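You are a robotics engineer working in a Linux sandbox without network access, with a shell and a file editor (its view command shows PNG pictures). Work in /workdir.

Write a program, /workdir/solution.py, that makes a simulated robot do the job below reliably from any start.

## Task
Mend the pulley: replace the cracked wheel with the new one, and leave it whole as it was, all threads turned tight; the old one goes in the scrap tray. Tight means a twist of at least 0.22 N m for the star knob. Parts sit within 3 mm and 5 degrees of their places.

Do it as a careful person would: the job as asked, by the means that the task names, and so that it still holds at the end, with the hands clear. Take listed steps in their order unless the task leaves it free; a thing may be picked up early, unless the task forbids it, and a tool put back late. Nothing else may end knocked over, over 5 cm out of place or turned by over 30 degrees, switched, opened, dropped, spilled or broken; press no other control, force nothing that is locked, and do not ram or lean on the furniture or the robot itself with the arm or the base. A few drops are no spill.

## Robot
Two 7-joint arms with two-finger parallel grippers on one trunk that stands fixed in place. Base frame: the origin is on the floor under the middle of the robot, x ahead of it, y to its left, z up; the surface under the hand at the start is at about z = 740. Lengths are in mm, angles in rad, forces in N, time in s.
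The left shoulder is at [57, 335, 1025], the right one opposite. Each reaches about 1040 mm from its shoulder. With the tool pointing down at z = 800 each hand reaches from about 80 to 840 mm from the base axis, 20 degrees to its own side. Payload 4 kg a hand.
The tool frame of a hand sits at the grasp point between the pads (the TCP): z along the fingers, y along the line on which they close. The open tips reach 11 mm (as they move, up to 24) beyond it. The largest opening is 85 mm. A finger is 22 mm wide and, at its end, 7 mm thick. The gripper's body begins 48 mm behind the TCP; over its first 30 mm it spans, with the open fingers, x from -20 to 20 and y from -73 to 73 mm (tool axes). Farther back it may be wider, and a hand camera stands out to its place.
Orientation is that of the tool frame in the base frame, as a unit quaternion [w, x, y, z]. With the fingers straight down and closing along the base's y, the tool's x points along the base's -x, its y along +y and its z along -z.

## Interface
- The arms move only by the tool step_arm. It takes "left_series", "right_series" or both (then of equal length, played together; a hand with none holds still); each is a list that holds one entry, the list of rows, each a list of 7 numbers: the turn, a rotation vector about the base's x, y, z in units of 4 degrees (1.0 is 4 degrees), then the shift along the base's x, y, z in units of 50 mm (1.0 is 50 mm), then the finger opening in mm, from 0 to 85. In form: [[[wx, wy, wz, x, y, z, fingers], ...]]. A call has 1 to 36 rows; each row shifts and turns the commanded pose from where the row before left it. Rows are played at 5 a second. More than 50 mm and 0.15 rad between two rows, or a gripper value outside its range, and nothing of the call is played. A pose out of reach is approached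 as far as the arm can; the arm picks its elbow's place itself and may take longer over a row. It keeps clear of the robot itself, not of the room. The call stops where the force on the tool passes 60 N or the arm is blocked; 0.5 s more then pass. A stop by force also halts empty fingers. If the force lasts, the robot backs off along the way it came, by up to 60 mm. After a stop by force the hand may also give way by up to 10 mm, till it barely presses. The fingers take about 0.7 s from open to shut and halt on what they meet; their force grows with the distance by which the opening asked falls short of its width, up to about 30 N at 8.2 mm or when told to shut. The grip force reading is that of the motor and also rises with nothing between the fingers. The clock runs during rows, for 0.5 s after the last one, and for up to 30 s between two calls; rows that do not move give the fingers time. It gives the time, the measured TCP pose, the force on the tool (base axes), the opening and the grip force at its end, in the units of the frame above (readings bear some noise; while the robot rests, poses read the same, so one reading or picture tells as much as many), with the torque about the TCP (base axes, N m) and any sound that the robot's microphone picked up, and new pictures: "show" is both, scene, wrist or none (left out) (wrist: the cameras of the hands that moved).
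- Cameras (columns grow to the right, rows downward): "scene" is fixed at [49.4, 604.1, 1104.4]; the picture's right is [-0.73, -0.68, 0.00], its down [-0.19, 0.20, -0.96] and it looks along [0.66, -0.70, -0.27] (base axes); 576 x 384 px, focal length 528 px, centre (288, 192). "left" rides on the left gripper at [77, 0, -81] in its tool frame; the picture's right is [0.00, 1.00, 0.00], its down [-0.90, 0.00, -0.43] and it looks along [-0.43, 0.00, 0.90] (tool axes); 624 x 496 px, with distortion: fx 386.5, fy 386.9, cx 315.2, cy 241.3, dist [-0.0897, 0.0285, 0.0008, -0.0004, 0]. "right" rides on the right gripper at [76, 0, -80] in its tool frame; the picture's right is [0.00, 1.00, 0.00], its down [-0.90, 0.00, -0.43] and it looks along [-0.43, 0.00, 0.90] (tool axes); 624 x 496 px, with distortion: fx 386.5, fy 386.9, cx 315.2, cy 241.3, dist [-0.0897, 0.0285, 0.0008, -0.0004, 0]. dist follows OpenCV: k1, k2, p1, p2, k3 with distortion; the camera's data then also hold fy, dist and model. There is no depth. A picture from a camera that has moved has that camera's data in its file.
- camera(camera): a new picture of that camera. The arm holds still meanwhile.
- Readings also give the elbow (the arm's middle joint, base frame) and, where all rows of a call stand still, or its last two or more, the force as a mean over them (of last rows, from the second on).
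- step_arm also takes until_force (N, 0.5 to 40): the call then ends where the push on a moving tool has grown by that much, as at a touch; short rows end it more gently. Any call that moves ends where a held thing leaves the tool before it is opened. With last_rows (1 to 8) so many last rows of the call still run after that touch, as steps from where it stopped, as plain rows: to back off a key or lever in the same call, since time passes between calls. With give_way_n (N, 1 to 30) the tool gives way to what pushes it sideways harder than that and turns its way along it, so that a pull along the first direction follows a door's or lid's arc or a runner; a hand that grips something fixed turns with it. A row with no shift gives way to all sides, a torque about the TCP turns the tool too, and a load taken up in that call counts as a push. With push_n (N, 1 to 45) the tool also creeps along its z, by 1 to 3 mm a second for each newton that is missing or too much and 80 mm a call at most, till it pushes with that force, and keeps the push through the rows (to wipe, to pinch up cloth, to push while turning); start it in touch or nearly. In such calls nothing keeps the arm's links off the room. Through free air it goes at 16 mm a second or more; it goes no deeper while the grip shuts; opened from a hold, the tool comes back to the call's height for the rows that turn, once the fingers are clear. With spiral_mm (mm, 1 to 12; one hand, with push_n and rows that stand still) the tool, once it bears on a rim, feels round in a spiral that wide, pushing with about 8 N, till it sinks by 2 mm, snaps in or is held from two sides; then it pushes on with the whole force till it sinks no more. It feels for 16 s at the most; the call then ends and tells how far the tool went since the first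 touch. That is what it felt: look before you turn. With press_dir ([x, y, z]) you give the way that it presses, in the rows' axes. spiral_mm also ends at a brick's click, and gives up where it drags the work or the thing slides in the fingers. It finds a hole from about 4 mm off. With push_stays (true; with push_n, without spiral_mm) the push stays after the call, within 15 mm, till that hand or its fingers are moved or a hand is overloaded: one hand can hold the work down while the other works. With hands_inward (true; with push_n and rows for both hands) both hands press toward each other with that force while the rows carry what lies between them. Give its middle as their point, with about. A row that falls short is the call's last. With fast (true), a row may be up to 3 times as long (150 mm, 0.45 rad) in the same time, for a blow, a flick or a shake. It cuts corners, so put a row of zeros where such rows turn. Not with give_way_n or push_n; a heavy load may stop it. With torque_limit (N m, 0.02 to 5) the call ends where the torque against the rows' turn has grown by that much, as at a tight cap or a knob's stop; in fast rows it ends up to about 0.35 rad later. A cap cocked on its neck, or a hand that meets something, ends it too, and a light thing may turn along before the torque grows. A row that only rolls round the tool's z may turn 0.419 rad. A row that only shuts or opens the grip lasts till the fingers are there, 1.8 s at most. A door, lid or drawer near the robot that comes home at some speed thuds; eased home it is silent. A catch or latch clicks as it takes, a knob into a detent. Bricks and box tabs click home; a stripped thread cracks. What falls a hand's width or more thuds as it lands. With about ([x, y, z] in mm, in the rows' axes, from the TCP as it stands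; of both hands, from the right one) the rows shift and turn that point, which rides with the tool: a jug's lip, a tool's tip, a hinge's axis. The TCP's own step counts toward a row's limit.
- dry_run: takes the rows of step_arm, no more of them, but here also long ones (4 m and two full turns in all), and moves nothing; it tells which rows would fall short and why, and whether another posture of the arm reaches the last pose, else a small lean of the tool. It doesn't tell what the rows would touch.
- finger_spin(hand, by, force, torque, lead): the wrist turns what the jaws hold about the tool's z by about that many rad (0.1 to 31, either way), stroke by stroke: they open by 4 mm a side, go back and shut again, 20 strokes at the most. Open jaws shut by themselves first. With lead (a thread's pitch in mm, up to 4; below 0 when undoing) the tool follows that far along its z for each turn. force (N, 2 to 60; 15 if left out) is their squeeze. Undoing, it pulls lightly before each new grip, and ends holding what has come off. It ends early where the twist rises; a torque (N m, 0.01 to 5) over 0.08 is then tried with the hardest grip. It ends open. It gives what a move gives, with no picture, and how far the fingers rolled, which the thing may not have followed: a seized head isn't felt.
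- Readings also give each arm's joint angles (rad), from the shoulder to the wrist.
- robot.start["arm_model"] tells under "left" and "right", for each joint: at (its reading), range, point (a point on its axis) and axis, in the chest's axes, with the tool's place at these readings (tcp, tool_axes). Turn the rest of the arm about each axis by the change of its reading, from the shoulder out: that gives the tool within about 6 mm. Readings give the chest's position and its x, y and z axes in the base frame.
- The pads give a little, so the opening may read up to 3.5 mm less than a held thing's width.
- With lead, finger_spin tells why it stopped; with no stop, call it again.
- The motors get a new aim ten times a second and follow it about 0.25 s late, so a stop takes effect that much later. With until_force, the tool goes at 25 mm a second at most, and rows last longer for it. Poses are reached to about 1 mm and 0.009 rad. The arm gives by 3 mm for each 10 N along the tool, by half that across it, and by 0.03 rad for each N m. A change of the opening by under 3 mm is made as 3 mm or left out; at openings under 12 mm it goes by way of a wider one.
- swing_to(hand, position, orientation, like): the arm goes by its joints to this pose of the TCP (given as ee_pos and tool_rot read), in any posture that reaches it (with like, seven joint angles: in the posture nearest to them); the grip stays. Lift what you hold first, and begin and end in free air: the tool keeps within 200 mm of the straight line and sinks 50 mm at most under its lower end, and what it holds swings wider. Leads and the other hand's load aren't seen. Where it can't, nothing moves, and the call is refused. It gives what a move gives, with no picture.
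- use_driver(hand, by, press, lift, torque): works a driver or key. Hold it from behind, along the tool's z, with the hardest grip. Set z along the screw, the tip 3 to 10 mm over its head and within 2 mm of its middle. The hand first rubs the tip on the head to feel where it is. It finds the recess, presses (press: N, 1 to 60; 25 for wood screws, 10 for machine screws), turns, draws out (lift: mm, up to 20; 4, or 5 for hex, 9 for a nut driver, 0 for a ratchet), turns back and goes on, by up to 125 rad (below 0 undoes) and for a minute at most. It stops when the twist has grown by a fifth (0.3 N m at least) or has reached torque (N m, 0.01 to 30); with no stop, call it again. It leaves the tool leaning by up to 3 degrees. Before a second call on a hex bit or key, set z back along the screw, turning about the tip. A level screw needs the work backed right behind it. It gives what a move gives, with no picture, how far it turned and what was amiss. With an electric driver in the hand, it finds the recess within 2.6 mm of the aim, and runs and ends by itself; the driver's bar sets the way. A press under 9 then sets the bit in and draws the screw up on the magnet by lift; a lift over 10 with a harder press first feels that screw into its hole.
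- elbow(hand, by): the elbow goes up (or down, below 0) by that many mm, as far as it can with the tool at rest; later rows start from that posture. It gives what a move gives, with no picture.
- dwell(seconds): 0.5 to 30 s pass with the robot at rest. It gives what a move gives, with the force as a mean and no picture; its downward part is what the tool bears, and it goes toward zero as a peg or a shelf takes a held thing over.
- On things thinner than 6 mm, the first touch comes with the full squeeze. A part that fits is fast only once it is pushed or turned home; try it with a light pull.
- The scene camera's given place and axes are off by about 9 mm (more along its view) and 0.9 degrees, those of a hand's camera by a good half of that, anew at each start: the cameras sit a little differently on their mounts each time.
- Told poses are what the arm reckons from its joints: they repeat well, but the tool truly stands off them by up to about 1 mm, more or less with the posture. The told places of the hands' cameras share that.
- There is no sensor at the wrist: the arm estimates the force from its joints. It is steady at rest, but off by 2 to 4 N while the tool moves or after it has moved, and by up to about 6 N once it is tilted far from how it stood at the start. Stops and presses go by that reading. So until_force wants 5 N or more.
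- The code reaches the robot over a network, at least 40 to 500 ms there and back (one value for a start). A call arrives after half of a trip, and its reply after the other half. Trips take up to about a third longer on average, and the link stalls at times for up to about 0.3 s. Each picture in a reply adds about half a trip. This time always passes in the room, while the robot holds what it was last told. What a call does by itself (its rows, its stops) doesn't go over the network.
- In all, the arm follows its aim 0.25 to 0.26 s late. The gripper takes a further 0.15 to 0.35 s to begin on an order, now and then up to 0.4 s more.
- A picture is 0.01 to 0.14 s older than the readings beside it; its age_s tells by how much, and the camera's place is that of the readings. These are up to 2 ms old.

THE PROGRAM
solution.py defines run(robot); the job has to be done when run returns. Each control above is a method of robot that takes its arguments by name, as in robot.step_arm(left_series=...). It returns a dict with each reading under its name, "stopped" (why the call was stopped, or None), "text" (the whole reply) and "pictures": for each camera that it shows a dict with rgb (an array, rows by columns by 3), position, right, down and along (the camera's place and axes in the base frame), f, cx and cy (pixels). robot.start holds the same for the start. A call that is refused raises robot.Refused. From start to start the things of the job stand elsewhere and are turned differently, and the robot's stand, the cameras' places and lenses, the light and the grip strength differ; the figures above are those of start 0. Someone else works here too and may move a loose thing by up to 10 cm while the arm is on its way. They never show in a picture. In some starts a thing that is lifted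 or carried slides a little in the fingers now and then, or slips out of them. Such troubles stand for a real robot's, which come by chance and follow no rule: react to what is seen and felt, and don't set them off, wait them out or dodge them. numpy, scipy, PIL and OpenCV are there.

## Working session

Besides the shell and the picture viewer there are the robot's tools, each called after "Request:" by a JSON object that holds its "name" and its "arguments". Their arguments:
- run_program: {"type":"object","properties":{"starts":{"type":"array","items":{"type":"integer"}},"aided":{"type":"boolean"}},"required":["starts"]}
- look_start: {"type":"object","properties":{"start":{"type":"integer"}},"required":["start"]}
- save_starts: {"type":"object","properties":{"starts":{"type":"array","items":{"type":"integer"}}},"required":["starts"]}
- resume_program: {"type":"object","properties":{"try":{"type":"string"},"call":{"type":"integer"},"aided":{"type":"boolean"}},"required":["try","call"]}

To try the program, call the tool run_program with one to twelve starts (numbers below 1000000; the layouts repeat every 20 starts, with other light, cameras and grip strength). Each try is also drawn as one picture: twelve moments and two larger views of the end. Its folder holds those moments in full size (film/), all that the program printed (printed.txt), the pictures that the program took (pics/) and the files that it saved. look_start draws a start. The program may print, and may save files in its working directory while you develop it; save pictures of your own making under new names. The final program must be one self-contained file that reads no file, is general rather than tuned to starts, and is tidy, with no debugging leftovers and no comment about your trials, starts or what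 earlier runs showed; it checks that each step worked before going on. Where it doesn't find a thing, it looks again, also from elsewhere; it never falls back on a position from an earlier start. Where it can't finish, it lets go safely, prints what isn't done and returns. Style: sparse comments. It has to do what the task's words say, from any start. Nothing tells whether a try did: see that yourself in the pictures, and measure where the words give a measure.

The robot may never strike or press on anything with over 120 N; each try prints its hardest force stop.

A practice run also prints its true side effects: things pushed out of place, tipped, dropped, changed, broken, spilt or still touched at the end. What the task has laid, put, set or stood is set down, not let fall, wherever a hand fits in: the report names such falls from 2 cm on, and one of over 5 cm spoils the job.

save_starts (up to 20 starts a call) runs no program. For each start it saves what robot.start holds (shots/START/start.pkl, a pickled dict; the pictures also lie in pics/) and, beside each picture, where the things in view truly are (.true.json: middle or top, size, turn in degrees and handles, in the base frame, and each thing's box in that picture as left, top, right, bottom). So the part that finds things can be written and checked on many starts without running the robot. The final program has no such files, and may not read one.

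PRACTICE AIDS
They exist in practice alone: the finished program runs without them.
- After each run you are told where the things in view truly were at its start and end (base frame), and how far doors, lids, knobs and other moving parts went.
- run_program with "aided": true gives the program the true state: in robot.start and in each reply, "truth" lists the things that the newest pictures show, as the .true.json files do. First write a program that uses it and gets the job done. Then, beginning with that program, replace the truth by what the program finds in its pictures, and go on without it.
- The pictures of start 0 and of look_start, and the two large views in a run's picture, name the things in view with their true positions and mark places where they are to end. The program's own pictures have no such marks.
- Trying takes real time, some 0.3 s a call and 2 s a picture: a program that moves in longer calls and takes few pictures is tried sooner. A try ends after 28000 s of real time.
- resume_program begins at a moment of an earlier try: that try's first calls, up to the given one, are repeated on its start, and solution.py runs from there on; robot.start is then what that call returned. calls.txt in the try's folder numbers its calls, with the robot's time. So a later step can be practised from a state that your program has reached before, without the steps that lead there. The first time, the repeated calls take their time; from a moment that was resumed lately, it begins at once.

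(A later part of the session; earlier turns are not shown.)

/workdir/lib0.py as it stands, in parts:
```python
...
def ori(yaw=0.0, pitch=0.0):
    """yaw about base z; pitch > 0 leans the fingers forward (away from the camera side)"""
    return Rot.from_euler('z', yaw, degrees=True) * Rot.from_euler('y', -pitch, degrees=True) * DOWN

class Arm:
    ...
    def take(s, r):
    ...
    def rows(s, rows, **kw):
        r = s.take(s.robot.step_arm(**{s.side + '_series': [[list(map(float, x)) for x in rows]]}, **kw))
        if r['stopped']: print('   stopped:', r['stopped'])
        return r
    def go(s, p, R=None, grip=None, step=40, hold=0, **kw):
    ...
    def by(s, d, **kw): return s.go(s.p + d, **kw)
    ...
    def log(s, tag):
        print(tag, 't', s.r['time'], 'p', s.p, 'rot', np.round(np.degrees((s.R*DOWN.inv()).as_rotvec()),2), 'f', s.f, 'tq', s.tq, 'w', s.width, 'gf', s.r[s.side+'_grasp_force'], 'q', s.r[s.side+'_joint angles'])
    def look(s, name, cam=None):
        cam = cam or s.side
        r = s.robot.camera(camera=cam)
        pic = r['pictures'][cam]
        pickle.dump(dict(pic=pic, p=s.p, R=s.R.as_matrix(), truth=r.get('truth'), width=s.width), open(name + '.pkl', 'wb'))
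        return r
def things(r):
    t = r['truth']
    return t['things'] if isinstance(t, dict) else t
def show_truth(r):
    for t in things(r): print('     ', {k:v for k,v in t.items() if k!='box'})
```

View /workdir/view/a.png

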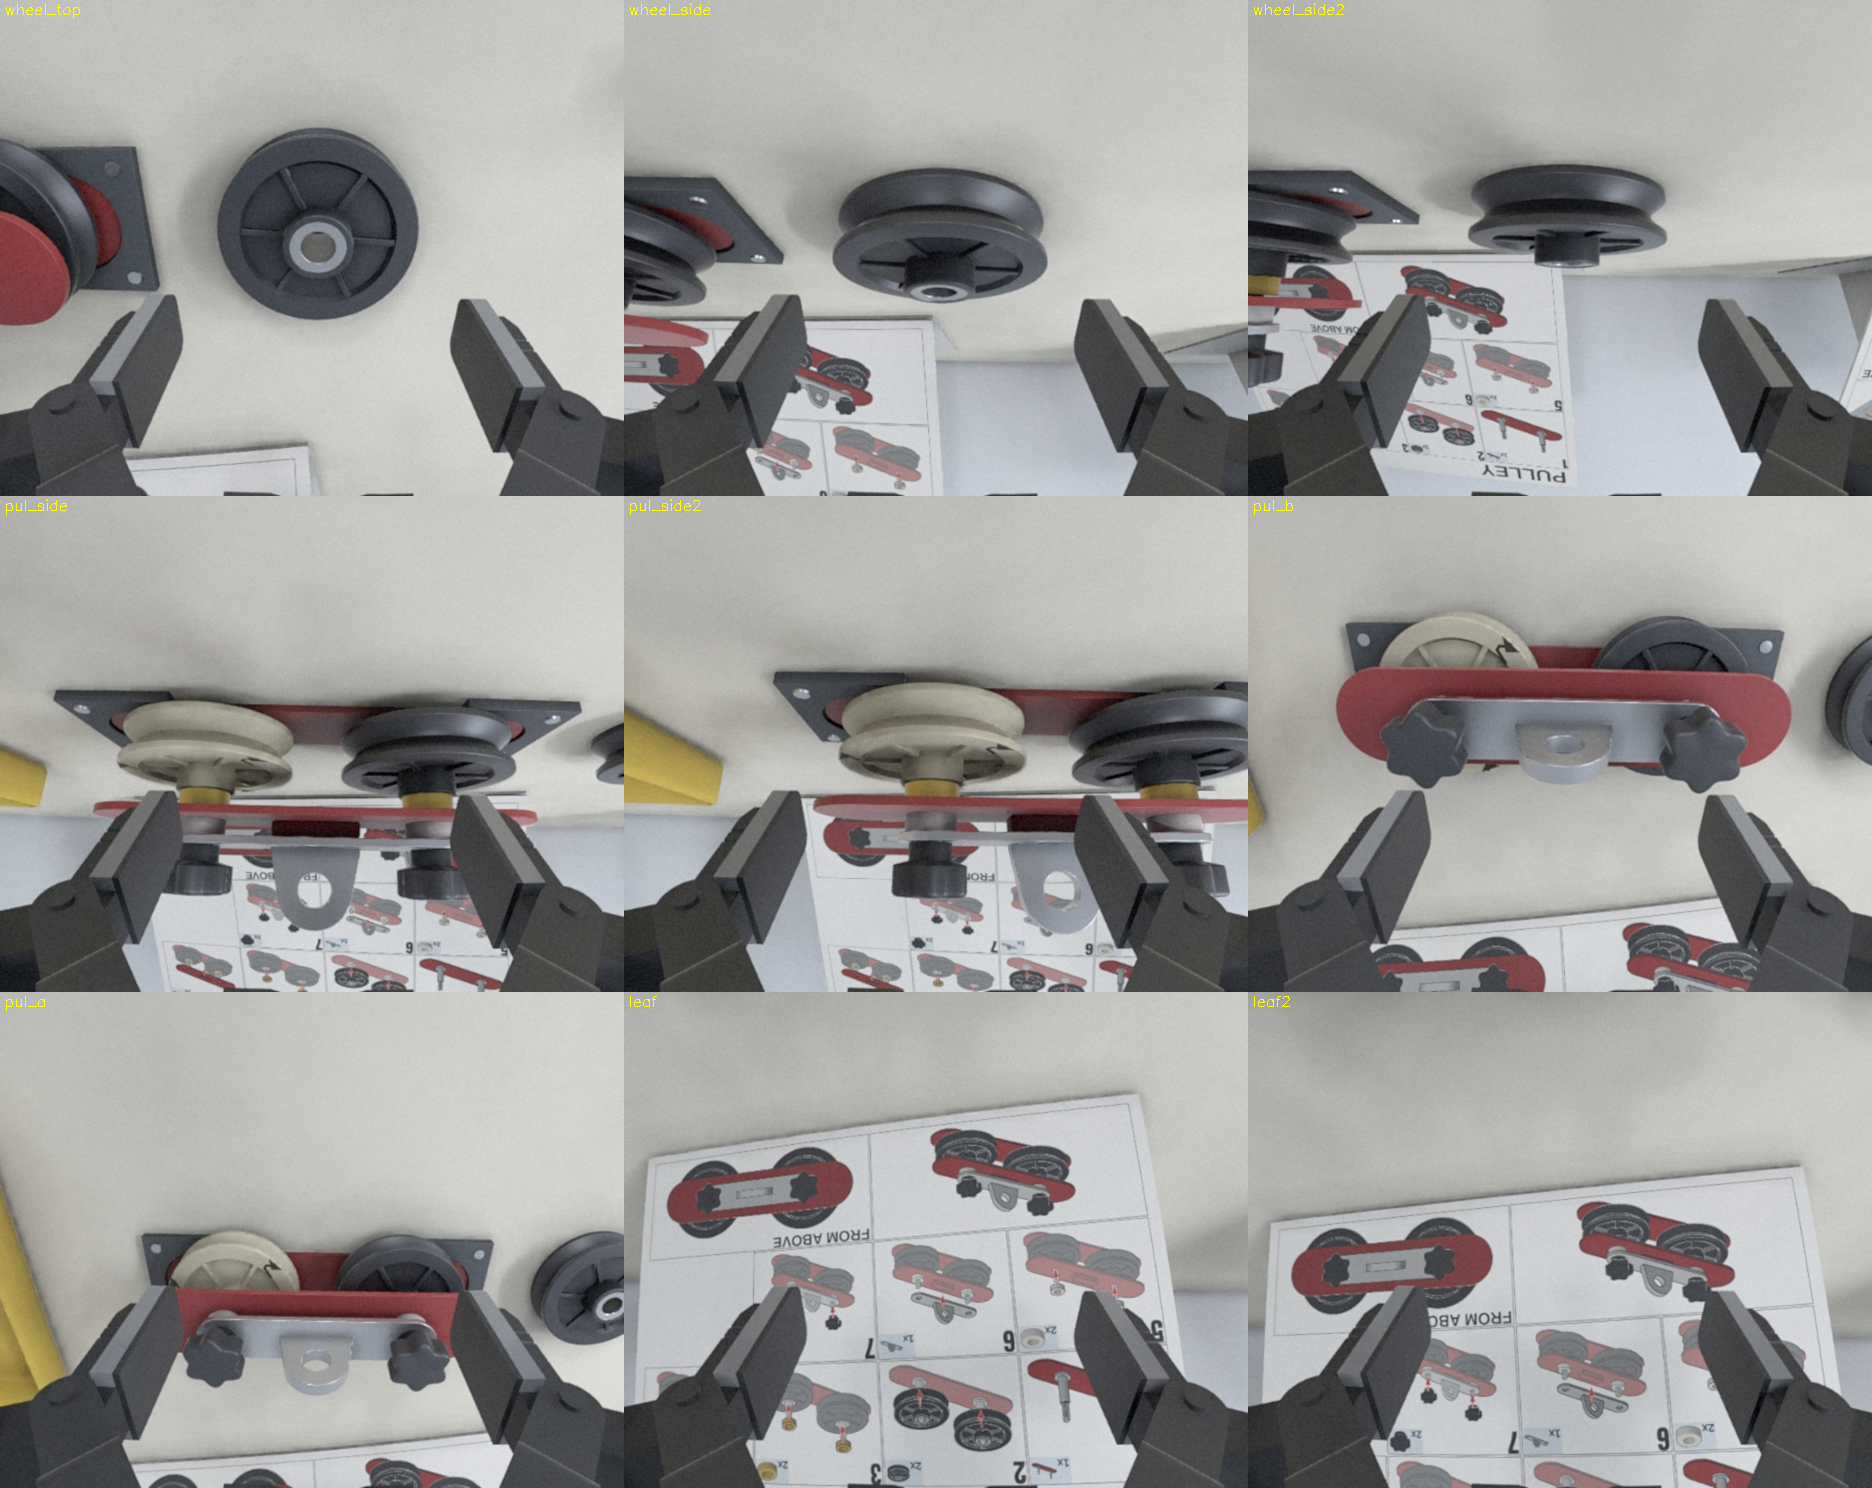

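```bash
cd /workdir && cat > exp.py <<'E'
def run(robot):
    L, R = Arm(robot,'left'), Arm(robot,'right')
    T=np.array([500,200,800.])
    for i in range(4):
        L.go(T, ori()); L.log('settle')
    for i in range(2):
        L.rows([[0]*6+[85]]); L.log('zero')
    for i in range(5):
        L.rows([[0,0,0,0.3/50,0,0,85]]); L.log('x.3')
    for i in range(5):
        L.rows([[0,0,0,-0.3/50,0,0,85]]); L.log('x-.3')
    for g in (85,60,50,40,32,24,10,0):
        L.go([500,200,775],ori(),grip=g,hold=5); L.log('over')
        r=L.by([0,0,-30],step=1.5,until_force=8); L.log('touch %d'%g)
        L.by([0,0,10])
    print(r['text'])
    L.go([500,200,900],grip=50)
    L.go([645,148,900],ori()); L.go([645,148,843],ori()); L.go([645,148,843],ori());L.log('at knob')
    L.look('k0')
    r=L.take(robot.finger_spin(hand='left',by=-31,force=30,lead=-1.25)); print(r['text']); print({k:v for k,v in r.items() if k not in('text','pictures','truth')})
    r=L.look('k1'); show_truth(r)
E
cat lib0.py exp.py > solution.py
```

```text
(no output)
```

Request:
{"name": "run_program", "arguments": {"starts": [0], "aided": true}}

```text
start 0: the program ran to its end; ended at 139 s after 47 calls; force stops 0; side effects: none; picture: runs/003_start0/film.png
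truly, at the start (base frame, mm): side plate middle [645.0, 90.0, 796.0], turned -90.0 degrees; hanger middle [645.0, 90.0, 824.0], turned -90.0 degrees; wheel middle [645.0, 148.0, 764.0], turned -90.0 degrees; spacer middle [645.0, 148.0, 798.0], turned -90.0 degrees; wheel middle [643.0, 301.0, 756.0], turned -154.0 degrees; spacer middle [645.0, 32.0, 798.0], turned -90.0 degrees; star knob middle [645.0, 148.0, 819.0], turned -90.0 degrees; star knob middle [645.0, 32.0, 819.0], turned -90.0 degrees; cracked wheel middle [645.0, 32.0, 764.0], turned -90.0 degrees; scrap tray top [640.0, -200.0, 744.0], turned -90.0 degrees; scrap tray middle [640.0, -200.0, 757.0], turned -90.0 degrees; pulley frame middle [645.0, 90.0, 780.0], turned -90.0 degrees; locking comb middle [560.0, 545.0, 763.0], turned 0.0 degrees
truly, at the end (base frame, mm): side plate middle [645.0, 90.0, 796.0], turned -90.0 degrees; hanger middle [645.0, 90.0, 824.0], turned -90.0 degrees; wheel middle [645.0, 148.0, 764.0], turned -90.0 degrees; spacer middle [645.0, 148.0, 798.0], turned -90.0 degrees; wheel middle [643.0, 301.0, 756.0], turned -154.0 degrees; spacer middle [645.0, 32.0, 798.0], turned -90.0 degrees; star knob middle [645.0, 148.0, 822.0], turned 42.0 degrees; star knob middle [645.0, 32.0, 819.0], turned -90.0 degrees; cracked wheel middle [645.0, 32.0, 764.0], turned -90.0 degrees; scrap tray top [640.0, -200.0, 744.0], turned -90.0 degrees; pulley frame middle [645.0, 90.0, 780.0], turned -90.0 degrees; leaflet middle [936.0, 106.0, 873.0], turned -80.0 degrees; scrap tray middle [640.0, -200.0, 757.0], turned -90.0 degrees; locking comb middle [560.0, 545.0, 763.0], turned 0.0 degrees
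9, 1277.8], 'right_ee_pos': [498.8, -214.3, 1058.0], 'right_tool_rot': [-0.002, 0.0, 1.0, 0.0], 'right_wrist_force': [1.4, 0.8, -0.3], 'right_mean force': [1.43, 0.75, -0.27], 'right_wrist_torque': [-0.14, 0.14, -0.04], 'right_gripper_width': 85.2, 'right_grasp_force': 0.2, 'right_joint angles': [-0.227, 0.452, -0.768, 1.368, 0.309, 1.447, 2.613], 'right_elbow': [234.1, -377.0, 1404.9], 'chest position': [-0.1, 0.1, 1024.7], 'chest axes': [[1.0, 0.0, 0.0], [0.0, 1.0, 0.0], [0.0, 0.0, 1.0]], 'fingers rolled': -14.853, 'strokes': 6}
      {'name': 'side plate', 'centre': [645.0, 90.0, 796.0], 'size': [224.0, 50.0, 12.0], 'yaw': -90.0, 'tilt': 0, 'foot_top_z': [790.0, 802.0]}
      {'name': 'hanger', 'centre': [645.0, 90.0, 824.0], 'size': [145.0, 30.0, 42.0], 'yaw': -90.0, 'tilt': 0, 'foot_top_z': [803.0, 845.0]}
      {'name': 'wheel', 'centre': [645.0, 148.0, 764.0], 'size': [90.0, 88.0, 32.0], 'yaw': -90.0, 'tilt': 0, 'foot_top_z': [748.0, 780.0]}
      {'name': 'spacer', 'centre': [645.0, 148.0, 798.0], 'size': [24.0, 23.0, 9.0], 'yaw': -90.0, 'tilt': 0, 'foot_top_z': [794.0, 803.0]}
      {'name': 'wheel', 'centre': [643.0, 301.0, 756.0], 'size': [90.0, 88.0, 32.0], 'yaw': -154.0, 'tilt': 0, 'foot_top_z': [740.0, 772.0]}
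      {'name': 'spacer', 'centre': [645.0, 32.0, 798.0], 'size': [24.0, 23.0, 9.0], 'yaw': -90.0, 'tilt': 0, 'foot_top_z': [794.0, 803.0]}
      {'name': 'star knob', 'centre': [645.0, 148.0, 822.0], 'size': [35.0, 35.0, 24.0], 'yaw': 42.0, 'tilt': 0, 'foot_top_z': [810.0, 834.0]}
      {'name': 'star knob', 'centre': [645.0, 32.0, 819.0], 'size': [35.0, 35.0, 24.0], 'yaw': -90.0, 'tilt': 0, 'foot_top_z': [807.0, 831.0]}
      {'name': 'cracked wheel', 'centre': [645.0, 32.0, 764.0], 'size': [90.0, 88.0, 32.0], 'yaw': -90.0, 'tilt': 0, 'foot_top_z': [748.0, 780.0]}
      {'name': 'scrap tray', 'top': [640.0, -200.0, 744.0], 'size': [129.0, 229.0], 'yaw': -90.0}
      {'name': 'pulley frame', 'centre': [645.0, 90.0, 780.0], 'size': [224.0, 50.0, 79.0], 'yaw': -90.0, 'tilt': 0, 'foot_top_z': [740.0, 819.0]}
      {'name': 'leaflet', 'centre': [936.0, 106.0, 873.0], 'size': [420.0, 193.0, 265.0], 'yaw': -80.0, 'tilt': 0, 'foot_top_z': [740.0, 1005.0]}
      {'name': 'scrap tray', 'centre': [640.0, -200.0, 757.0], 'size': [135.0, 235.0, 35.0], 'yaw': -90.0, 'tilt': 0, 'foot_top_z': [740.0, 775.0]}
      {'name': 'locking comb', 'centre': [560.0, 545.0, 763.0], 'size': [6.0, 166.0, 46.0], 'yaw': 0.0, 'tilt': 0, 'foot_top_z': [740.0, 786.0]}
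```

```bash
cd /workdir && cat runs/003_start0/printed.txt | sed 's/ q \[.*//' | cut -c1-330 | grep -v "^right_\|^chest"
```

```text
settle t 2.4 p [500.2 199.5 799.1] rot [ 0.11  0.11 -0.23] f [0.4 0.  1.5] tq [-0.16  0.03  0.1 ] w 85.2 gf 0.0
settle t 3.2 p [500.3 199.8 800.8] rot [0.11 0.   0.34] f [ 0.3 -0.1  1. ] tq [-0.07 -0.07  0.13] w 85.2 gf 0.2
settle t 4.0 p [500.4 201.  800.2] rot [-0.11 -0.11 -0.11] f [-0.8  1.3  0.4] tq [-0.11 -0.04  0.1 ] w 85.2 gf 0.1
settle t 4.8 p [499.6 200.  799.6] rot [-0.11 -0.11 -0.11] f [-0.1  1.7  0.4] tq [-0.2  -0.03  0.16] w 85.2 gf 0.1
zero t 5.6 p [499.7 200.1 799.7] rot [-0.11 -0.11 -0.11] f [-0.2  1.6  0.6] tq [-0.18 -0.04  0.16] w 85.2 gf 0.2
zero t 6.4 p [499.7 200.1 799.7] rot [-0.11 -0.11 -0.11] f [-0.2  1.5  0.5] tq [-0.16 -0.06  0.16] w 85.2 gf 0.1
x.3 t 7.2 p [499.7 200.1 799.7] rot [-0.11 -0.11 -0.11] f [-0.2  1.6  0.6] tq [-0.19 -0.04  0.16] w 85.2 gf 0.1
x.3 t 8.0 p [499.7 200.1 799.7] rot [-0.11 -0.11 -0.11] f [-0.2  1.5  0.5] tq [-0.17 -0.05  0.16] w 85.2 gf 0.1
x.3 t 8.9 p [500.1 199.2 799.8] rot [-0.11 -0.11 -0.11] f [-0.4  2.3  0.5] tq [-0.24 -0.11  0.16] w 85.2 gf 0.1
x.3 t 9.7 p [500.  199.3 799.8] rot [-0.11 -0.11 -0.11] f [-0.3  2.1  0.6] tq [-0.23 -0.11  0.15] w 85.2 gf 0.1
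x.3 t 10.5 p [501.  200.2 799.9] rot [-0.11 -0.11  0.  ] f [-0.2  1.3  0.2] tq [-0.17 -0.05  0.11] w 85.2 gf 0.0
x-.3 t 11.3 p [501.  200.2 799.9] rot [-0.11 -0.11 -0.11] f [-0.3  1.3  0.2] tq [-0.18 -0.08  0.12] w 85.2 gf 0.0
x-.3 t 12.2 p [500.1 199.1 799.7] rot [-0.11 -0.11 -0.11] f [0.1 1.8 1.1] tq [-0.21 -0.04  0.06] w 85.2 gf 0.0
x-.3 t 12.9 p [500.3 199.2 799.8] rot [-0.11 -0.11 -0.11] f [0.3 1.7 0.9] tq [-0.2  -0.02  0.07] w 85.2 gf 0.1
x-.3 t 13.8 p [500.2 199.2 799.7] rot [-0.11 -0.11 -0.11] f [0.3 1.6 1. ] tq [-0.2  -0.02  0.07] w 85.2 gf 0.0
x-.3 t 14.6 p [499.5 200.4 799.7] rot [-0.11 -0.11 -0.11] f [0.2 0.7 1. ] tq [-0.08 -0.01  0.07] w 85.2 gf 0.1
over t 16.4 p [499.7 199.5 774.9] rot [-0.11 -0.11 -0.11] f [-0.7  1.2  2.5] tq [-0.06  0.02  0.31] w 85.2 gf 0.1
   stopped: stopped in row 20 (left hand): the force on the tool changed by as much as was asked; the commanded pose now lies on the row's line, as far along as the tool got
touch 85 t 21.1 p [499.6 198.5 749.7] rot [ 0.   -0.11 -0.11] f [2.8 2.4 2.6] tq [-0.17  0.59  0.26] w 85.2 gf 0.2
over t 23.8 p [500.1 199.3 775.1] rot [0.23 0.34 0.34] f [0.9 2.4 0.5] tq [-0.3  -0.04  0.2 ] w 60.5 gf 0.0
   stopped: stopped in row 15 (left hand): the force on the tool changed by as much as was asked; the commanded pose now lies on the row's line, as far along as the tool got
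touch 60 t 27.3 p [500.4 198.8 757.8] rot [0.23 0.34 0.34] f [1.4 4.1 2.8] tq [-0.52  0.4   0.32] w 60.5 gf 0.2
over t 29.9 p [500.  200.5 774.7] rot [-0.23  0.   -0.11] f [ 0.6  1.4 -2. ] tq [-0.16  0.05  0.08] w 50.4 gf 0.1
   stopped: stopped in row 12 (left hand): the force on the tool changed by as much as was asked; the commanded pose now lies on the row's line, as far along as the tool got
touch 50 t 33.0 p [500.5 200.3 760.1] rot [-0.11  0.   -0.11] f [0.9 2.2 2.8] tq [-0.31  0.12  0.27] w 50.4 gf 0.3
over t 35.7 p [499.7 200.3 775. ] rot [-0.23  0.   -0.11] f [0.2 0.2 0.5] tq [ 0.11 -0.01  0.16] w 40.3 gf 0.1
   stopped: stopped in row 13 (left hand): the force on the tool changed by as much as was asked; the commanded pose now lies on the row's line, as far along as the tool got
touch 40 t 38.9 p [500.5 200.  761.4] rot [ 0.    0.   -0.11] f [1.3 1.4 1.7] tq [-0.05  0.33  0.25] w 40.3 gf 0.2
over t 41.5 p [500.1 200.4 775.2] rot [ 0.   -0.11 -0.11] f [ 0.3  0.2 -0.9] tq [0.   0.16 0.  ] w 32.4 gf 0.1
   stopped: stopped in row 11 (left hand): the force on the tool changed by as much as was asked; the commanded pose now lies on the row's line, as far along as the tool got
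touch 32 t 44.2 p [500.6 200.3 762.2] rot [ 0.    0.   -0.11] f [ 1.2 -0.2  2.5] tq [-0.01  0.37  0.11] w 32.4 gf 0.1
over t 46.9 p [499.9 200.1 775. ] rot [ 0.   -0.11  0.46] f [ 1.7  1.  -1.4] tq [-0.07  0.27  0.22] w 24.5 gf 0.0
   stopped: stopped in row 11 (left hand): the force on the tool changed by as much as was asked; the commanded pose now lies on the row's line, as far along as the tool got
touch 24 t 49.8 p [500.7 200.2 762.8] rot [0.   0.   0.46] f [2.2 1.2 1.4] tq [-0.12  0.42  0.15] w 24.5 gf 0.0
over t 52.4 p [500.3 199.4 774.4] rot [ 0.   -0.11 -0.11] f [1.7 1.3 0.1] tq [0.03 0.22 0.09] w 10.3 gf 0.0
   stopped: stopped in row 11 (left hand): the force on the tool changed by as much as was asked; the commanded pose now lies on the row's line, as far along as the tool got
touch 10 t 55.2 p [500.3 199.5 763.3] rot [ 0.    0.   -0.11] f [1.2 1.3 3.4] tq [0.01 0.2  0.08] w 10.3 gf 0.0
over t 57.9 p [500.  200.3 775.7] rot [ 0.34  0.34 -0.11] f [ 1.5  1.6 -0.4] tq [-0.04  0.18  0.04] w 0.0 gf 21.9
   stopped: stopped in row 12 (left hand): the force on the tool changed by as much as was asked; the commanded pose now lies on the row's line, as far along as the tool got
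touch 0 t 60.9 p [499.9 200.3 762.8] rot [ 0.34  0.34 -0.11] f [ 0.  -0.1  1. ] tq [ 0.05 -0.02  0.16] w 0.0 gf 21.9
time: 60.9
left_ee_pos: [499.9, 200.3, 762.8]
left_tool_rot: [-0.003, 0.001, 1.0, 0.003]
left_wrist_force: [0.0, -0.1, 1.0]
left_wrist_torque: [0.05, -0.02, 0.16]
left_gripper_width: 0.0
left_grasp_force: 21.9
left_joint angles: [-0.164, 0.899, -0.728, 1.785, 0.822, 0.799, 2.152]
left_elbow: [381.1, 390.0, 1289.9]
left joints allow a turn about the tool's z of: [1.222, -6.283]
stopped in row 12 (left hand): the force on the tool changed by as much as was asked; the commanded pose now lies on the row's line, as far along as the tool got
at knob t 66.3 p [644.6 147.7 843.3] rot [ 0.   -0.11 -0.23] f [-0.1  2.   1.2] tq [-0.06  0.09  0.21] w 49.7 gf 0.0
time: 139.1
left_ee_pos: [645.5, 147.4, 848.8]
left_tool_rot: [0.003, 0.424, 0.906, -0.001]
left_wrist_force: [-0.3, 1.7, -0.3]
left_mean force: [-0.08, 1.61, -0.16]
left_wrist_torque: [-0.26, 0.12, 0.33]
left_gripper_width: 52.1
left_grasp_force: 0.1
left_joint angles: [0.529, 0.918, 0.506, 1.134, -0.435, 1.183, -2.3]
left_elbow: [353.0, 165.9, 1277.8]
fingers rolled: -14.853
strokes: 6
{'stopped': None, 'time': 139.1, 'left_ee_pos': [645.5, 147.4, 848.8], 'left_tool_rot': [0.003, 0.424, 0.906, -0.001], 'left_wrist_force': [-0.3, 1.7, -0.3], 'left_mean force': [-0.08, 1.61, -0.16], 'left_wrist_torque': [-0.26, 0.12, 0.33], 'left_gripper_width': 52.1, 'left_grasp_force': 0.1, 'left_joint angles': [0.529, 0.918, 
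      {'name': 'side plate', 'centre': [645.0, 90.0, 796.0], 'size': [224.0, 50.0, 12.0], 'yaw': -90.0, 'tilt': 0, 'foot_top_z': [790.0, 802.0]}
      {'name': 'hanger', 'centre': [645.0, 90.0, 824.0], 'size': [145.0, 30.0, 42.0], 'yaw': -90.0, 'tilt': 0, 'foot_top_z': [803.0, 845.0]}
      {'name': 'wheel', 'centre': [645.0, 148.0, 764.0], 'size': [90.0, 88.0, 32.0], 'yaw': -90.0, 'tilt': 0, 'foot_top_z': [748.0, 780.0]}
      {'name': 'spacer', 'centre': [645.0, 148.0, 798.0], 'size': [24.0, 23.0, 9.0], 'yaw': -90.0, 'tilt': 0, 'foot_top_z': [794.0, 803.0]}
      {'name': 'wheel', 'centre': [643.0, 301.0, 756.0], 'size': [90.0, 88.0, 32.0], 'yaw': -154.0, 'tilt': 0, 'foot_top_z': [740.0, 772.0]}
      {'name': 'spacer', 'centre': [645.0, 32.0, 798.0], 'size': [24.0, 23.0, 9.0], 'yaw': -90.0, 'tilt': 0, 'foot_top_z': [794.0, 803.0]}
      {'name': 'star knob', 'centre': [645.0, 148.0, 822.0], 'size': [35.0, 35.0, 24.0], 'yaw': 42.0, 'tilt': 0, 'foot_top_z': [810.0, 834.0]}
      {'name': 'star knob', 'centre': [645.0, 32.0, 819.0], 'size': [35.0, 35.0, 24.0], 'yaw': -90.0, 'tilt': 0, 'foot_top_z': [807.0, 831.0]}
      {'name': 'cracked wheel', 'centre': [645.0, 32.0, 764.0], 'size': [90.0, 88.0, 32.0], 'yaw': -90.0, 'tilt': 0, 'foot_top_z': [748.0, 780.0]}
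      {'name': 'scrap tray', 'top': [640.0, -200.0, 744.0], 'size': [129.0, 229.0], 'yaw': -90.0}
      {'name': 'pulley frame', 'centre': [645.0, 90.0, 780.0], 'size': [224.0, 50.0, 79.0], 'yaw': -90.0, 'tilt': 0, 'foot_top_z': [740.0, 819.0]}
      {'name': 'leaflet', 'centre': [936.0, 106.0, 873.0], 'size': [420.0, 193.0, 265.0], 'yaw': -80.0, 'tilt': 0, 'foot_top_z': [740.0, 1005.0]}
      {'name': 'scrap tray', 'centre': [640.0, -200.0, 757.0], 'size': [135.0, 235.0, 35.0], 'yaw': -90.0, 'tilt': 0, 'foot_top_z': [740.0, 775.0]}
      {'name': 'locking comb', 'centre': [560.0, 545.0, 763.0], 'size': [6.0, 166.0, 46.0], 'yaw': 0.0, 'tilt': 0, 'foot_top_z': [740.0, 786.0]}
```

```bash
cd /workdir && tail -3 runs/003_start0/calls.txt; cat >> lib0.py <<'E'
def tr(r, *names):
    for t in things(r):
        if t['name'] in names and 'centre' in t: print('      ', t['name'], t['centre'], t['yaw'], t['tilt'], t['foot_top_z'], t['size'])
def extra(r):
    print('   |', [l for l in r['text'].split('\n') if not l.startswith(('left_','right_','chest','time'))])
E
cat > exp.py <<'E'
def run(robot):
    L, R = Arm(robot,'left'), Arm(robot,'right')
    for i in range(5):
        r=L.take(robot.finger_spin(hand='left',by=-31,force=30,lead=-1.25)); L.log('spin'); extra(r)
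        r=L.look('k%d'%i); tr(r,'star knob')
        if L.width<37: break
    L.grip=0
    L.by([0,0,40]); r=L.look('up'); tr(r,'star knob')
    L.by([-40,0,0],R=ori()); r=L.look('up2'); tr(r,'star knob')
E
cat lib0.py exp.py > solution.py
```

```text
45 66.4 s camera
46 139.1 s finger_spin
47 139.2 s camera
```

Request:
{"name": "resume_program", "arguments": {"try": "003_start0", "call": 47, "aided": true}}

```text
start 0: the program ran to its end; ended at 248 s after 8 calls; force stops 0; side effects: none; picture: runs/004_start0/film.png
truly, at the start (base frame, mm): side plate middle [645.0, 90.0, 796.0], turned -90.0 degrees; hanger middle [645.0, 90.0, 824.0], turned -90.0 degrees; wheel middle [645.0, 148.0, 764.0], turned -90.0 degrees; spacer middle [645.0, 148.0, 798.0], turned -90.0 degrees; wheel middle [643.0, 301.0, 756.0], turned -154.0 degrees; spacer middle [645.0, 32.0, 798.0], turned -90.0 degrees; star knob middle [645.0, 148.0, 819.0], turned -90.0 degrees; star knob middle [645.0, 32.0, 819.0], turned -90.0 degrees; cracked wheel middle [645.0, 32.0, 764.0], turned -90.0 degrees; scrap tray top [640.0, -200.0, 744.0], turned -90.0 degrees; scrap tray middle [640.0, -200.0, 757.0], turned -90.0 degrees; pulley frame middle [645.0, 90.0, 780.0], turned -90.0 degrees; locking comb middle [560.0, 545.0, 763.0], turned 0.0 degrees
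truly, at the end (base frame, mm): side plate middle [646.0, 89.0, 796.0], turned -90.0 degrees; hanger middle [645.0, 89.0, 824.0], turned -90.0 degrees; wheel middle [646.0, 148.0, 764.0], turned -90.0 degrees; spacer middle [646.0, 147.0, 798.0], turned -90.0 degrees; wheel middle [643.0, 301.0, 756.0], turned -154.0 degrees; spacer middle [645.0, 31.0, 798.0], turned -90.0 degrees; star knob middle [646.0, 147.0, 826.0], turned 166.0 degrees; star knob middle [645.0, 31.0, 819.0], turned -90.0 degrees; cracked wheel middle [646.0, 31.0, 764.0], turned -90.0 degrees; scrap tray top [640.0, -200.0, 744.0], turned -90.0 degrees; pulley frame middle [646.0, 89.0, 780.0], turned -90.0 degrees; leaflet middle [936.0, 106.0, 873.0], turned -80.0 degrees; scrap tray middle [640.0, -200.0, 757.0], turned -90.0 degrees; locking comb middle [560.0, 545.0, 763.0], turned 0.0 degrees
spin t 213.3 p [645.4 147.3 855.8] rot [  0.46  -0.46 -19.92] f [-0.4  1.8  0.7] tq [-0.17 -0.01  0.07] w 52.3 gf 0.0 q [0.592, 0.934, 0.642, 1.131, -0.529, 1.225, -2.777]
   | ['fingers rolled: -13.09', 'strokes: 5']
       star knob [645.0, 148.0, 825.0] 72.0 0 [813.0, 837.0] [35.0, 35.0, 24.0]
       star knob [645.0, 32.0, 819.0] -90.0 0 [807.0, 831.0] [35.0, 35.0, 24.0]
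spin t 243.0 p [645.2 147.8 860.9] rot [   0.95   -0.41 -113.67] f [-1.8  0.8  0.6] tq [-0.27 -0.13  0.29] w 0.0 gf 24.0 q [0.429, 0.873, 0.272, 1.126, -0.22, 1.157, -1.321]
   | ['fingers rolled: -1.239', 'strokes: 2', 'stopped: the grip shut on nothing']
       star knob [646.0, 147.0, 826.0] 166.0 0 [814.0, 838.0] [35.0, 35.0, 24.0]
       star knob [645.0, 31.0, 819.0] -90.0 0 [807.0, 831.0] [35.0, 35.0, 24.0]
       star knob [646.0, 147.0, 826.0] 166.0 0 [814.0, 838.0] [35.0, 35.0, 24.0]
       star knob [645.0, 31.0, 819.0] -90.0 0 [807.0, 831.0] [35.0, 35.0, 24.0]
       star knob [646.0, 147.0, 826.0] 166.0 0 [814.0, 838.0] [35.0, 35.0, 24.0]
       star knob [645.0, 31.0, 819.0] -90.0 0 [807.0, 831.0] [35.0, 35.0, 24.0]
```

```bash
cd /workdir; ls runs; cat runs/004*/printed.txt | cut -c1-330
```

```text
002_start0
003_start0
004_start0
spin t 213.3 p [645.4 147.3 855.8] rot [  0.46  -0.46 -19.92] f [-0.4  1.8  0.7] tq [-0.17 -0.01  0.07] w 52.3 gf 0.0 q [0.592, 0.934, 0.642, 1.131, -0.529, 1.225, -2.777]
   | ['fingers rolled: -13.09', 'strokes: 5']
       star knob [645.0, 148.0, 825.0] 72.0 0 [813.0, 837.0] [35.0, 35.0, 24.0]
       star knob [645.0, 32.0, 819.0] -90.0 0 [807.0, 831.0] [35.0, 35.0, 24.0]
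spin t 243.0 p [645.2 147.8 860.9] rot [   0.95   -0.41 -113.67] f [-1.8  0.8  0.6] tq [-0.27 -0.13  0.29] w 0.0 gf 24.0 q [0.429, 0.873, 0.272, 1.126, -0.22, 1.157, -1.321]
   | ['fingers rolled: -1.239', 'strokes: 2', 'stopped: the grip shut on nothing']
       star knob [646.0, 147.0, 826.0] 166.0 0 [814.0, 838.0] [35.0, 35.0, 24.0]
       star knob [645.0, 31.0, 819.0] -90.0 0 [807.0, 831.0] [35.0, 35.0, 24.0]
       star knob [646.0, 147.0, 826.0] 166.0 0 [814.0, 838.0] [35.0, 35.0, 24.0]
       star knob [645.0, 31.0, 819.0] -90.0 0 [807.0, 831.0] [35.0, 35.0, 24.0]
       star knob [646.0, 147.0, 826.0] 166.0 0 [814.0, 838.0] [35.0, 35.0, 24.0]
       star knob [645.0, 31.0, 819.0] -90.0 0 [807.0, 831.0] [35.0, 35.0, 24.0]
```

```bash
cd /workdir && cat > lib0.py <<'E'
import numpy as np, cv2, json, pickle, time
from scipy.spatial.transform import Rotation as Rot
np.set_printoptions(precision=2, suppress=True, linewidth=200)
DOWN = Rot.from_quat([0, 1, 0, 0])
T0=time.time()
def ori(yaw=0.0, pitch=0.0):
    return Rot.from_euler('z', yaw, degrees=True) * Rot.from_euler('y', -pitch, degrees=True) * DOWN

class Arm:
    def __init__(s, robot, side):
        s.robot, s.side = robot, side
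        s.take(robot.start)
        s.grip = 85.0 if s.width > 84 else (0 if s.r[side+'_grasp_force']>5 else s.width)
        s.sync()
    def sync(s): s.cp, s.cR = s.p.copy(), s.R
    def take(s, r):
        s.r = r
        s.p = np.array(r[s.side + '_ee_pos'], float)
        w, x, y, z = r[s.side + '_tool_rot']
        s.R = Rot.from_quat([x, y, z, w])
        s.f = np.array(r[s.side + '_wrist_force'], float)
        s.tq = np.array(r[s.side + '_wrist_torque'], float)
        s.q = np.array(r[s.side + '_joint angles'], float)
        s.width = r[s.side + '_gripper_width']
        return r
    def rows(s, rows, **kw):
        r = s.take(s.robot.step_arm(**{s.side + '_series': [[list(map(float, x)) for x in rows]]}, **kw))
        p0=s.cp.copy()
        for x in rows:
            s.cp = s.cp + np.array(x[3:6])*50
            s.cR = Rot.from_rotvec(np.radians(np.array(x[:3])*4))*s.cR
        s.grip=rows[-1][6]
        if r['stopped']:
            print('   stopped:', r['stopped'])
            d=s.cp-p0
            if 'until_force' in kw and d@d>0: s.cp=p0+d*((s.p-p0)@d)/(d@d)
            else: s.sync()
        e=[l for l in r['text'].split('\n') if not l.startswith(('left','right','chest','time','stopped'))]
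        if e: print('   |',e)
        return r
    def go(s, p, R=None, grip=None, step=45, hold=0, **kw):
        if grip is not None: s.grip = grip
        d = np.asarray(p, float) - s.cp
        w = np.zeros(3) if R is None else (R * s.cR.inv()).as_rotvec()
        n = int(max(1, np.ceil(np.linalg.norm(d) / step), np.ceil(np.linalg.norm(w) / 0.14)))
        row = list(np.degrees(w) / 4 / n) + list(d / 50 / n) + [s.grip]
        rows = [row] * n + [[0]*6+[s.grip]]*hold
        while rows:
            r = s.rows(rows[:36], **kw); rows = rows[36:]
            if r['stopped']: break
        return r
    def roll_rows(s, deg, g, dz=0, per=23.9):
        n=int(np.ceil(abs(deg)/per))
        ax=-s.cR.apply([0,0,1])
        return [list(ax*deg/4/n)+[0,0,dz/50/n,g]]*n
    def by(s, d, **kw): return s.go(s.cp + d, **kw)
    def fingers(s, g, **kw):
        return s.rows([[0]*6+[g]], **kw)
    def log(s, tag):
        print(tag, 'rt %.0f'%(time.time()-T0), 't', s.r['time'], 'p', s.p, 'e', s.p-s.cp, 'rot', np.round((s.R*DOWN.inv()).as_euler('zyx',degrees=True),1), 'f', s.f, 'tq', s.tq, 'w', s.width, 'gf', s.r[s.side+'_grasp_force'], 'q37', s.q[[2,6]])
    def look(s, name, cam=None):
        cam = cam or s.side
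        r = s.robot.camera(camera=cam)
        pic = r['pictures'][cam]
        pickle.dump(dict(pic=pic, p=s.p, R=s.R.as_matrix(), truth=r.get('truth'), width=s.width), open(name + '.pkl', 'wb'))
        return r
def things(r):
    t = r['truth']
    return t['things'] if isinstance(t, dict) else t
def tr(r, *names):
    print('      ', '; '.join(f"{t['name']} {t['centre']} {t['yaw']} {t['tilt']}" for t in things(r) if (t['name'] in names or not names) and 'centre' in t))
def extra(r):
    print('   |', [l for l in r['text'].split('\n') if not l.startswith(('left_','right_','chest','time'))])
E
cat > exp.py <<'E'
def run(robot):
    L, R = Arm(robot,'left'), Arm(robot,'right')
    L.log('start')
    L.go([645,148,900],ori(),grip=48);L.log('over'); L.go([645,148,839],ori());L.log('at knob')
    r=L.look('k0'); L.log('pic')
    Z=[0]*6
    for i in range(14):
        if i<3:
            r=L.fingers(0); L.log('shut')
            kw=dict(fast=True) if i==1 else {}
            r=L.rows(L.roll_rows(240,0,dz=0.83 if i==1 else 0,per=25 if i==1 else 23.9),**kw); L.log('turned'); tr(r,'star knob','pulley frame')
            r=L.fingers(46); L.log('open')
            if i!=1: L.by([0,0,.83])
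            try:
                r=L.rows(L.roll_rows(-240,46,per=[23.9,25,60][i]),**(dict(fast=True) if i else {})); L.log('back')
            except robot.Refused as e:
                print(e); r=L.rows(L.roll_rows(-240,46)); L.log('back')
        else:
            r=L.rows([Z+[0]]+L.roll_rows(240,0,dz=0.83,per=25)+[Z+[46]]+L.roll_rows(-240,46,per=25),fast=True); L.log('stroke'); tr(r,'star knob','pulley frame')
    r=L.fingers(0); L.log('shut')
    r=L.by([0,0,15],step=3,until_force=7); L.log('lift'); tr(r,'star knob','pulley frame')
    r=L.look('k1'); tr(r,'star knob','pulley frame')
E
cat lib0.py exp.py > solution.py
```

```text
(no output)
```

Request:
{"name": "run_program", "arguments": {"starts": [0], "aided": true}}

```text
start 0: the program ran to its end; ended at 140 s after 32 calls; force stops 0; side effects: pb knob0 is still touched; picture: runs/005_start0/film.png
truly, at the start (base frame, mm): side plate middle [645.0, 90.0, 796.0], turned -90.0 degrees; hanger middle [645.0, 90.0, 824.0], turned -90.0 degrees; wheel middle [645.0, 148.0, 764.0], turned -90.0 degrees; spacer middle [645.0, 148.0, 798.0], turned -90.0 degrees; wheel middle [643.0, 301.0, 756.0], turned -154.0 degrees; spacer middle [645.0, 32.0, 798.0], turned -90.0 degrees; star knob middle [645.0, 148.0, 819.0], turned -90.0 degrees; star knob middle [645.0, 32.0, 819.0], turned -90.0 degrees; cracked wheel middle [645.0, 32.0, 764.0], turned -90.0 degrees; scrap tray top [640.0, -200.0, 744.0], turned -90.0 degrees; scrap tray middle [640.0, -200.0, 757.0], turned -90.0 degrees; pulley frame middle [645.0, 90.0, 780.0], turned -90.0 degrees; locking comb middle [560.0, 545.0, 763.0], turned 0.0 degrees
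truly, at the end (base frame, mm): side plate middle [645.0, 90.0, 796.0], turned -90.0 degrees; hanger middle [645.0, 90.0, 824.0], turned -90.0 degrees; wheel middle [645.0, 148.0, 764.0], turned -90.0 degrees; spacer middle [644.0, 148.0, 798.0], turned -90.0 degrees; wheel middle [643.0, 301.0, 756.0], turned -154.0 degrees; spacer middle [645.0, 32.0, 798.0], turned -90.0 degrees; star knob middle [644.0, 149.0, 843.0], turned 39.0 degrees; star knob middle [645.0, 32.0, 819.0], turned -90.0 degrees; cracked wheel middle [645.0, 32.0, 764.0], turned -90.0 degrees; scrap tray top [640.0, -200.0, 744.0], turned -90.0 degrees; pulley frame middle [645.0, 90.0, 780.0], turned -90.0 degrees; leaflet middle [936.0, 106.0, 873.0], turned -80.0 degrees; scrap tray middle [640.0, -200.0, 757.0], turned -90.0 degrees; locking comb middle [560.0, 545.0, 763.0], turned 0.0 degrees
.  -0.1] f [2.1 1.1 1.9] tq [0.13 0.28 0.1 ] w 46.1 gf 0.0 q37 [-1.06  2.33]
       star knob [645.0, 148.0, 827.0] 34.0 0; star knob [645.0, 32.0, 819.0] -90.0 0; pulley frame [645.0, 90.0, 780.0] -90.0 0
stroke rt 230 t 92.8 p [644.7 148.1 847.6] e [-0.3   0.1   1.13] rot [-0.5 -0.2 -0.1] f [0.2 2.2 1.4] tq [-0.24  0.02  0.22] w 46.1 gf 0.0 q37 [-1.03  2.35]
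       star knob [645.0, 148.0, 828.0] -86.0 0; star knob [645.0, 32.0, 819.0] -90.0 0; pulley frame [645.0, 90.0, 780.0] -90.0 0
stroke rt 252 t 101.4 p [645.2 148.4 848.1] e [0.2 0.4 0.8] rot [ 0.1 -0.2  0. ] f [-0.3  2.7 -1. ] tq [-0.41 -0.01  0.15] w 46.1 gf 0.1 q37 [-1.09  2.32]
       star knob [645.0, 149.0, 828.0] 155.0 0; star knob [645.0, 32.0, 819.0] -90.0 0; pulley frame [645.0, 90.0, 780.0] -90.0 0
stroke rt 277 t 110.0 p [644.2 148.1 849.5] e [-0.8   0.1   1.37] rot [-0.3 -0.1 -0. ] f [0.4 0.5 1.1] tq [-0.04  0.05  0.25] w 46.1 gf 0.0 q37 [-1.08  2.33]
       star knob [645.0, 148.0, 828.0] 35.0 0; star knob [645.0, 32.0, 819.0] -90.0 0; pulley frame [645.0, 90.0, 780.0] -90.0 0
stroke rt 298 t 118.5 p [644.5 148.4 850. ] e [-0.5   0.4   1.04] rot [-0.1 -0.1 -0. ] f [0.9 1.2 1.6] tq [-0.25  0.06  0.1 ] w 46.1 gf 0.1 q37 [-1.08  2.33]
       star knob [645.0, 148.0, 828.0] -83.0 0; star knob [645.0, 32.0, 819.0] -90.0 0; pulley frame [645.0, 90.0, 780.0] -90.0 0
stroke rt 321 t 127.1 p [644.7 148.4 851.3] e [-0.3   0.4   1.51] rot [-0.2 -0.1 -0. ] f [0.3 0.5 1.7] tq [-0.06 -0.02  0.17] w 45.6 gf 0.0 q37 [-1.04  2.34]
       star knob [645.0, 148.0, 828.0] 158.0 0; star knob [645.0, 32.0, 819.0] -90.0 0; pulley frame [645.0, 90.0, 780.0] -90.0 0
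stroke rt 340 t 136.1 p [645.  148.5 852.4] e [0.   0.5  1.78] rot [-0.2 -0.1 -0.1] f [-0.4  1.9  1.2] tq [-0.39 -0.16  0.39] w 46.8 gf 0.1 q37 [-1.1   2.33]
       star knob [644.0, 148.0, 828.0] 39.0 0; star knob [645.0, 32.0, 819.0] -90.0 0; pulley frame [645.0, 90.0, 780.0] -90.0 0
shut rt 345 t 137.9 p [644.9 148.4 852.2] e [-0.1   0.4   1.58] rot [-0.1  0.  -0.1] f [-0.4  1.9  1.2] tq [-0.38 -0.16  0.38] w 34.3 gf 30.2 q37 [-1.1   2.33]
lift rt 348 t 139.5 p [645.  148.5 867.1] e [0.   0.5  1.48] rot [-0.1  0.  -0.1] f [-0.3  0.9 -1.3] tq [0.   0.09 0.13] w 34.3 gf 29.8 q37 [-1.1   2.34]
       star knob [644.0, 149.0, 843.0] 39.0 0; star knob [645.0, 32.0, 819.0] -90.0 0; pulley frame [645.0, 90.0, 780.0] -90.0 0
       star knob [644.0, 149.0, 843.0] 39.0 0; star knob [645.0, 32.0, 819.0] -90.0 0; pulley frame [645.0, 90.0, 780.0] -90.0 0
```

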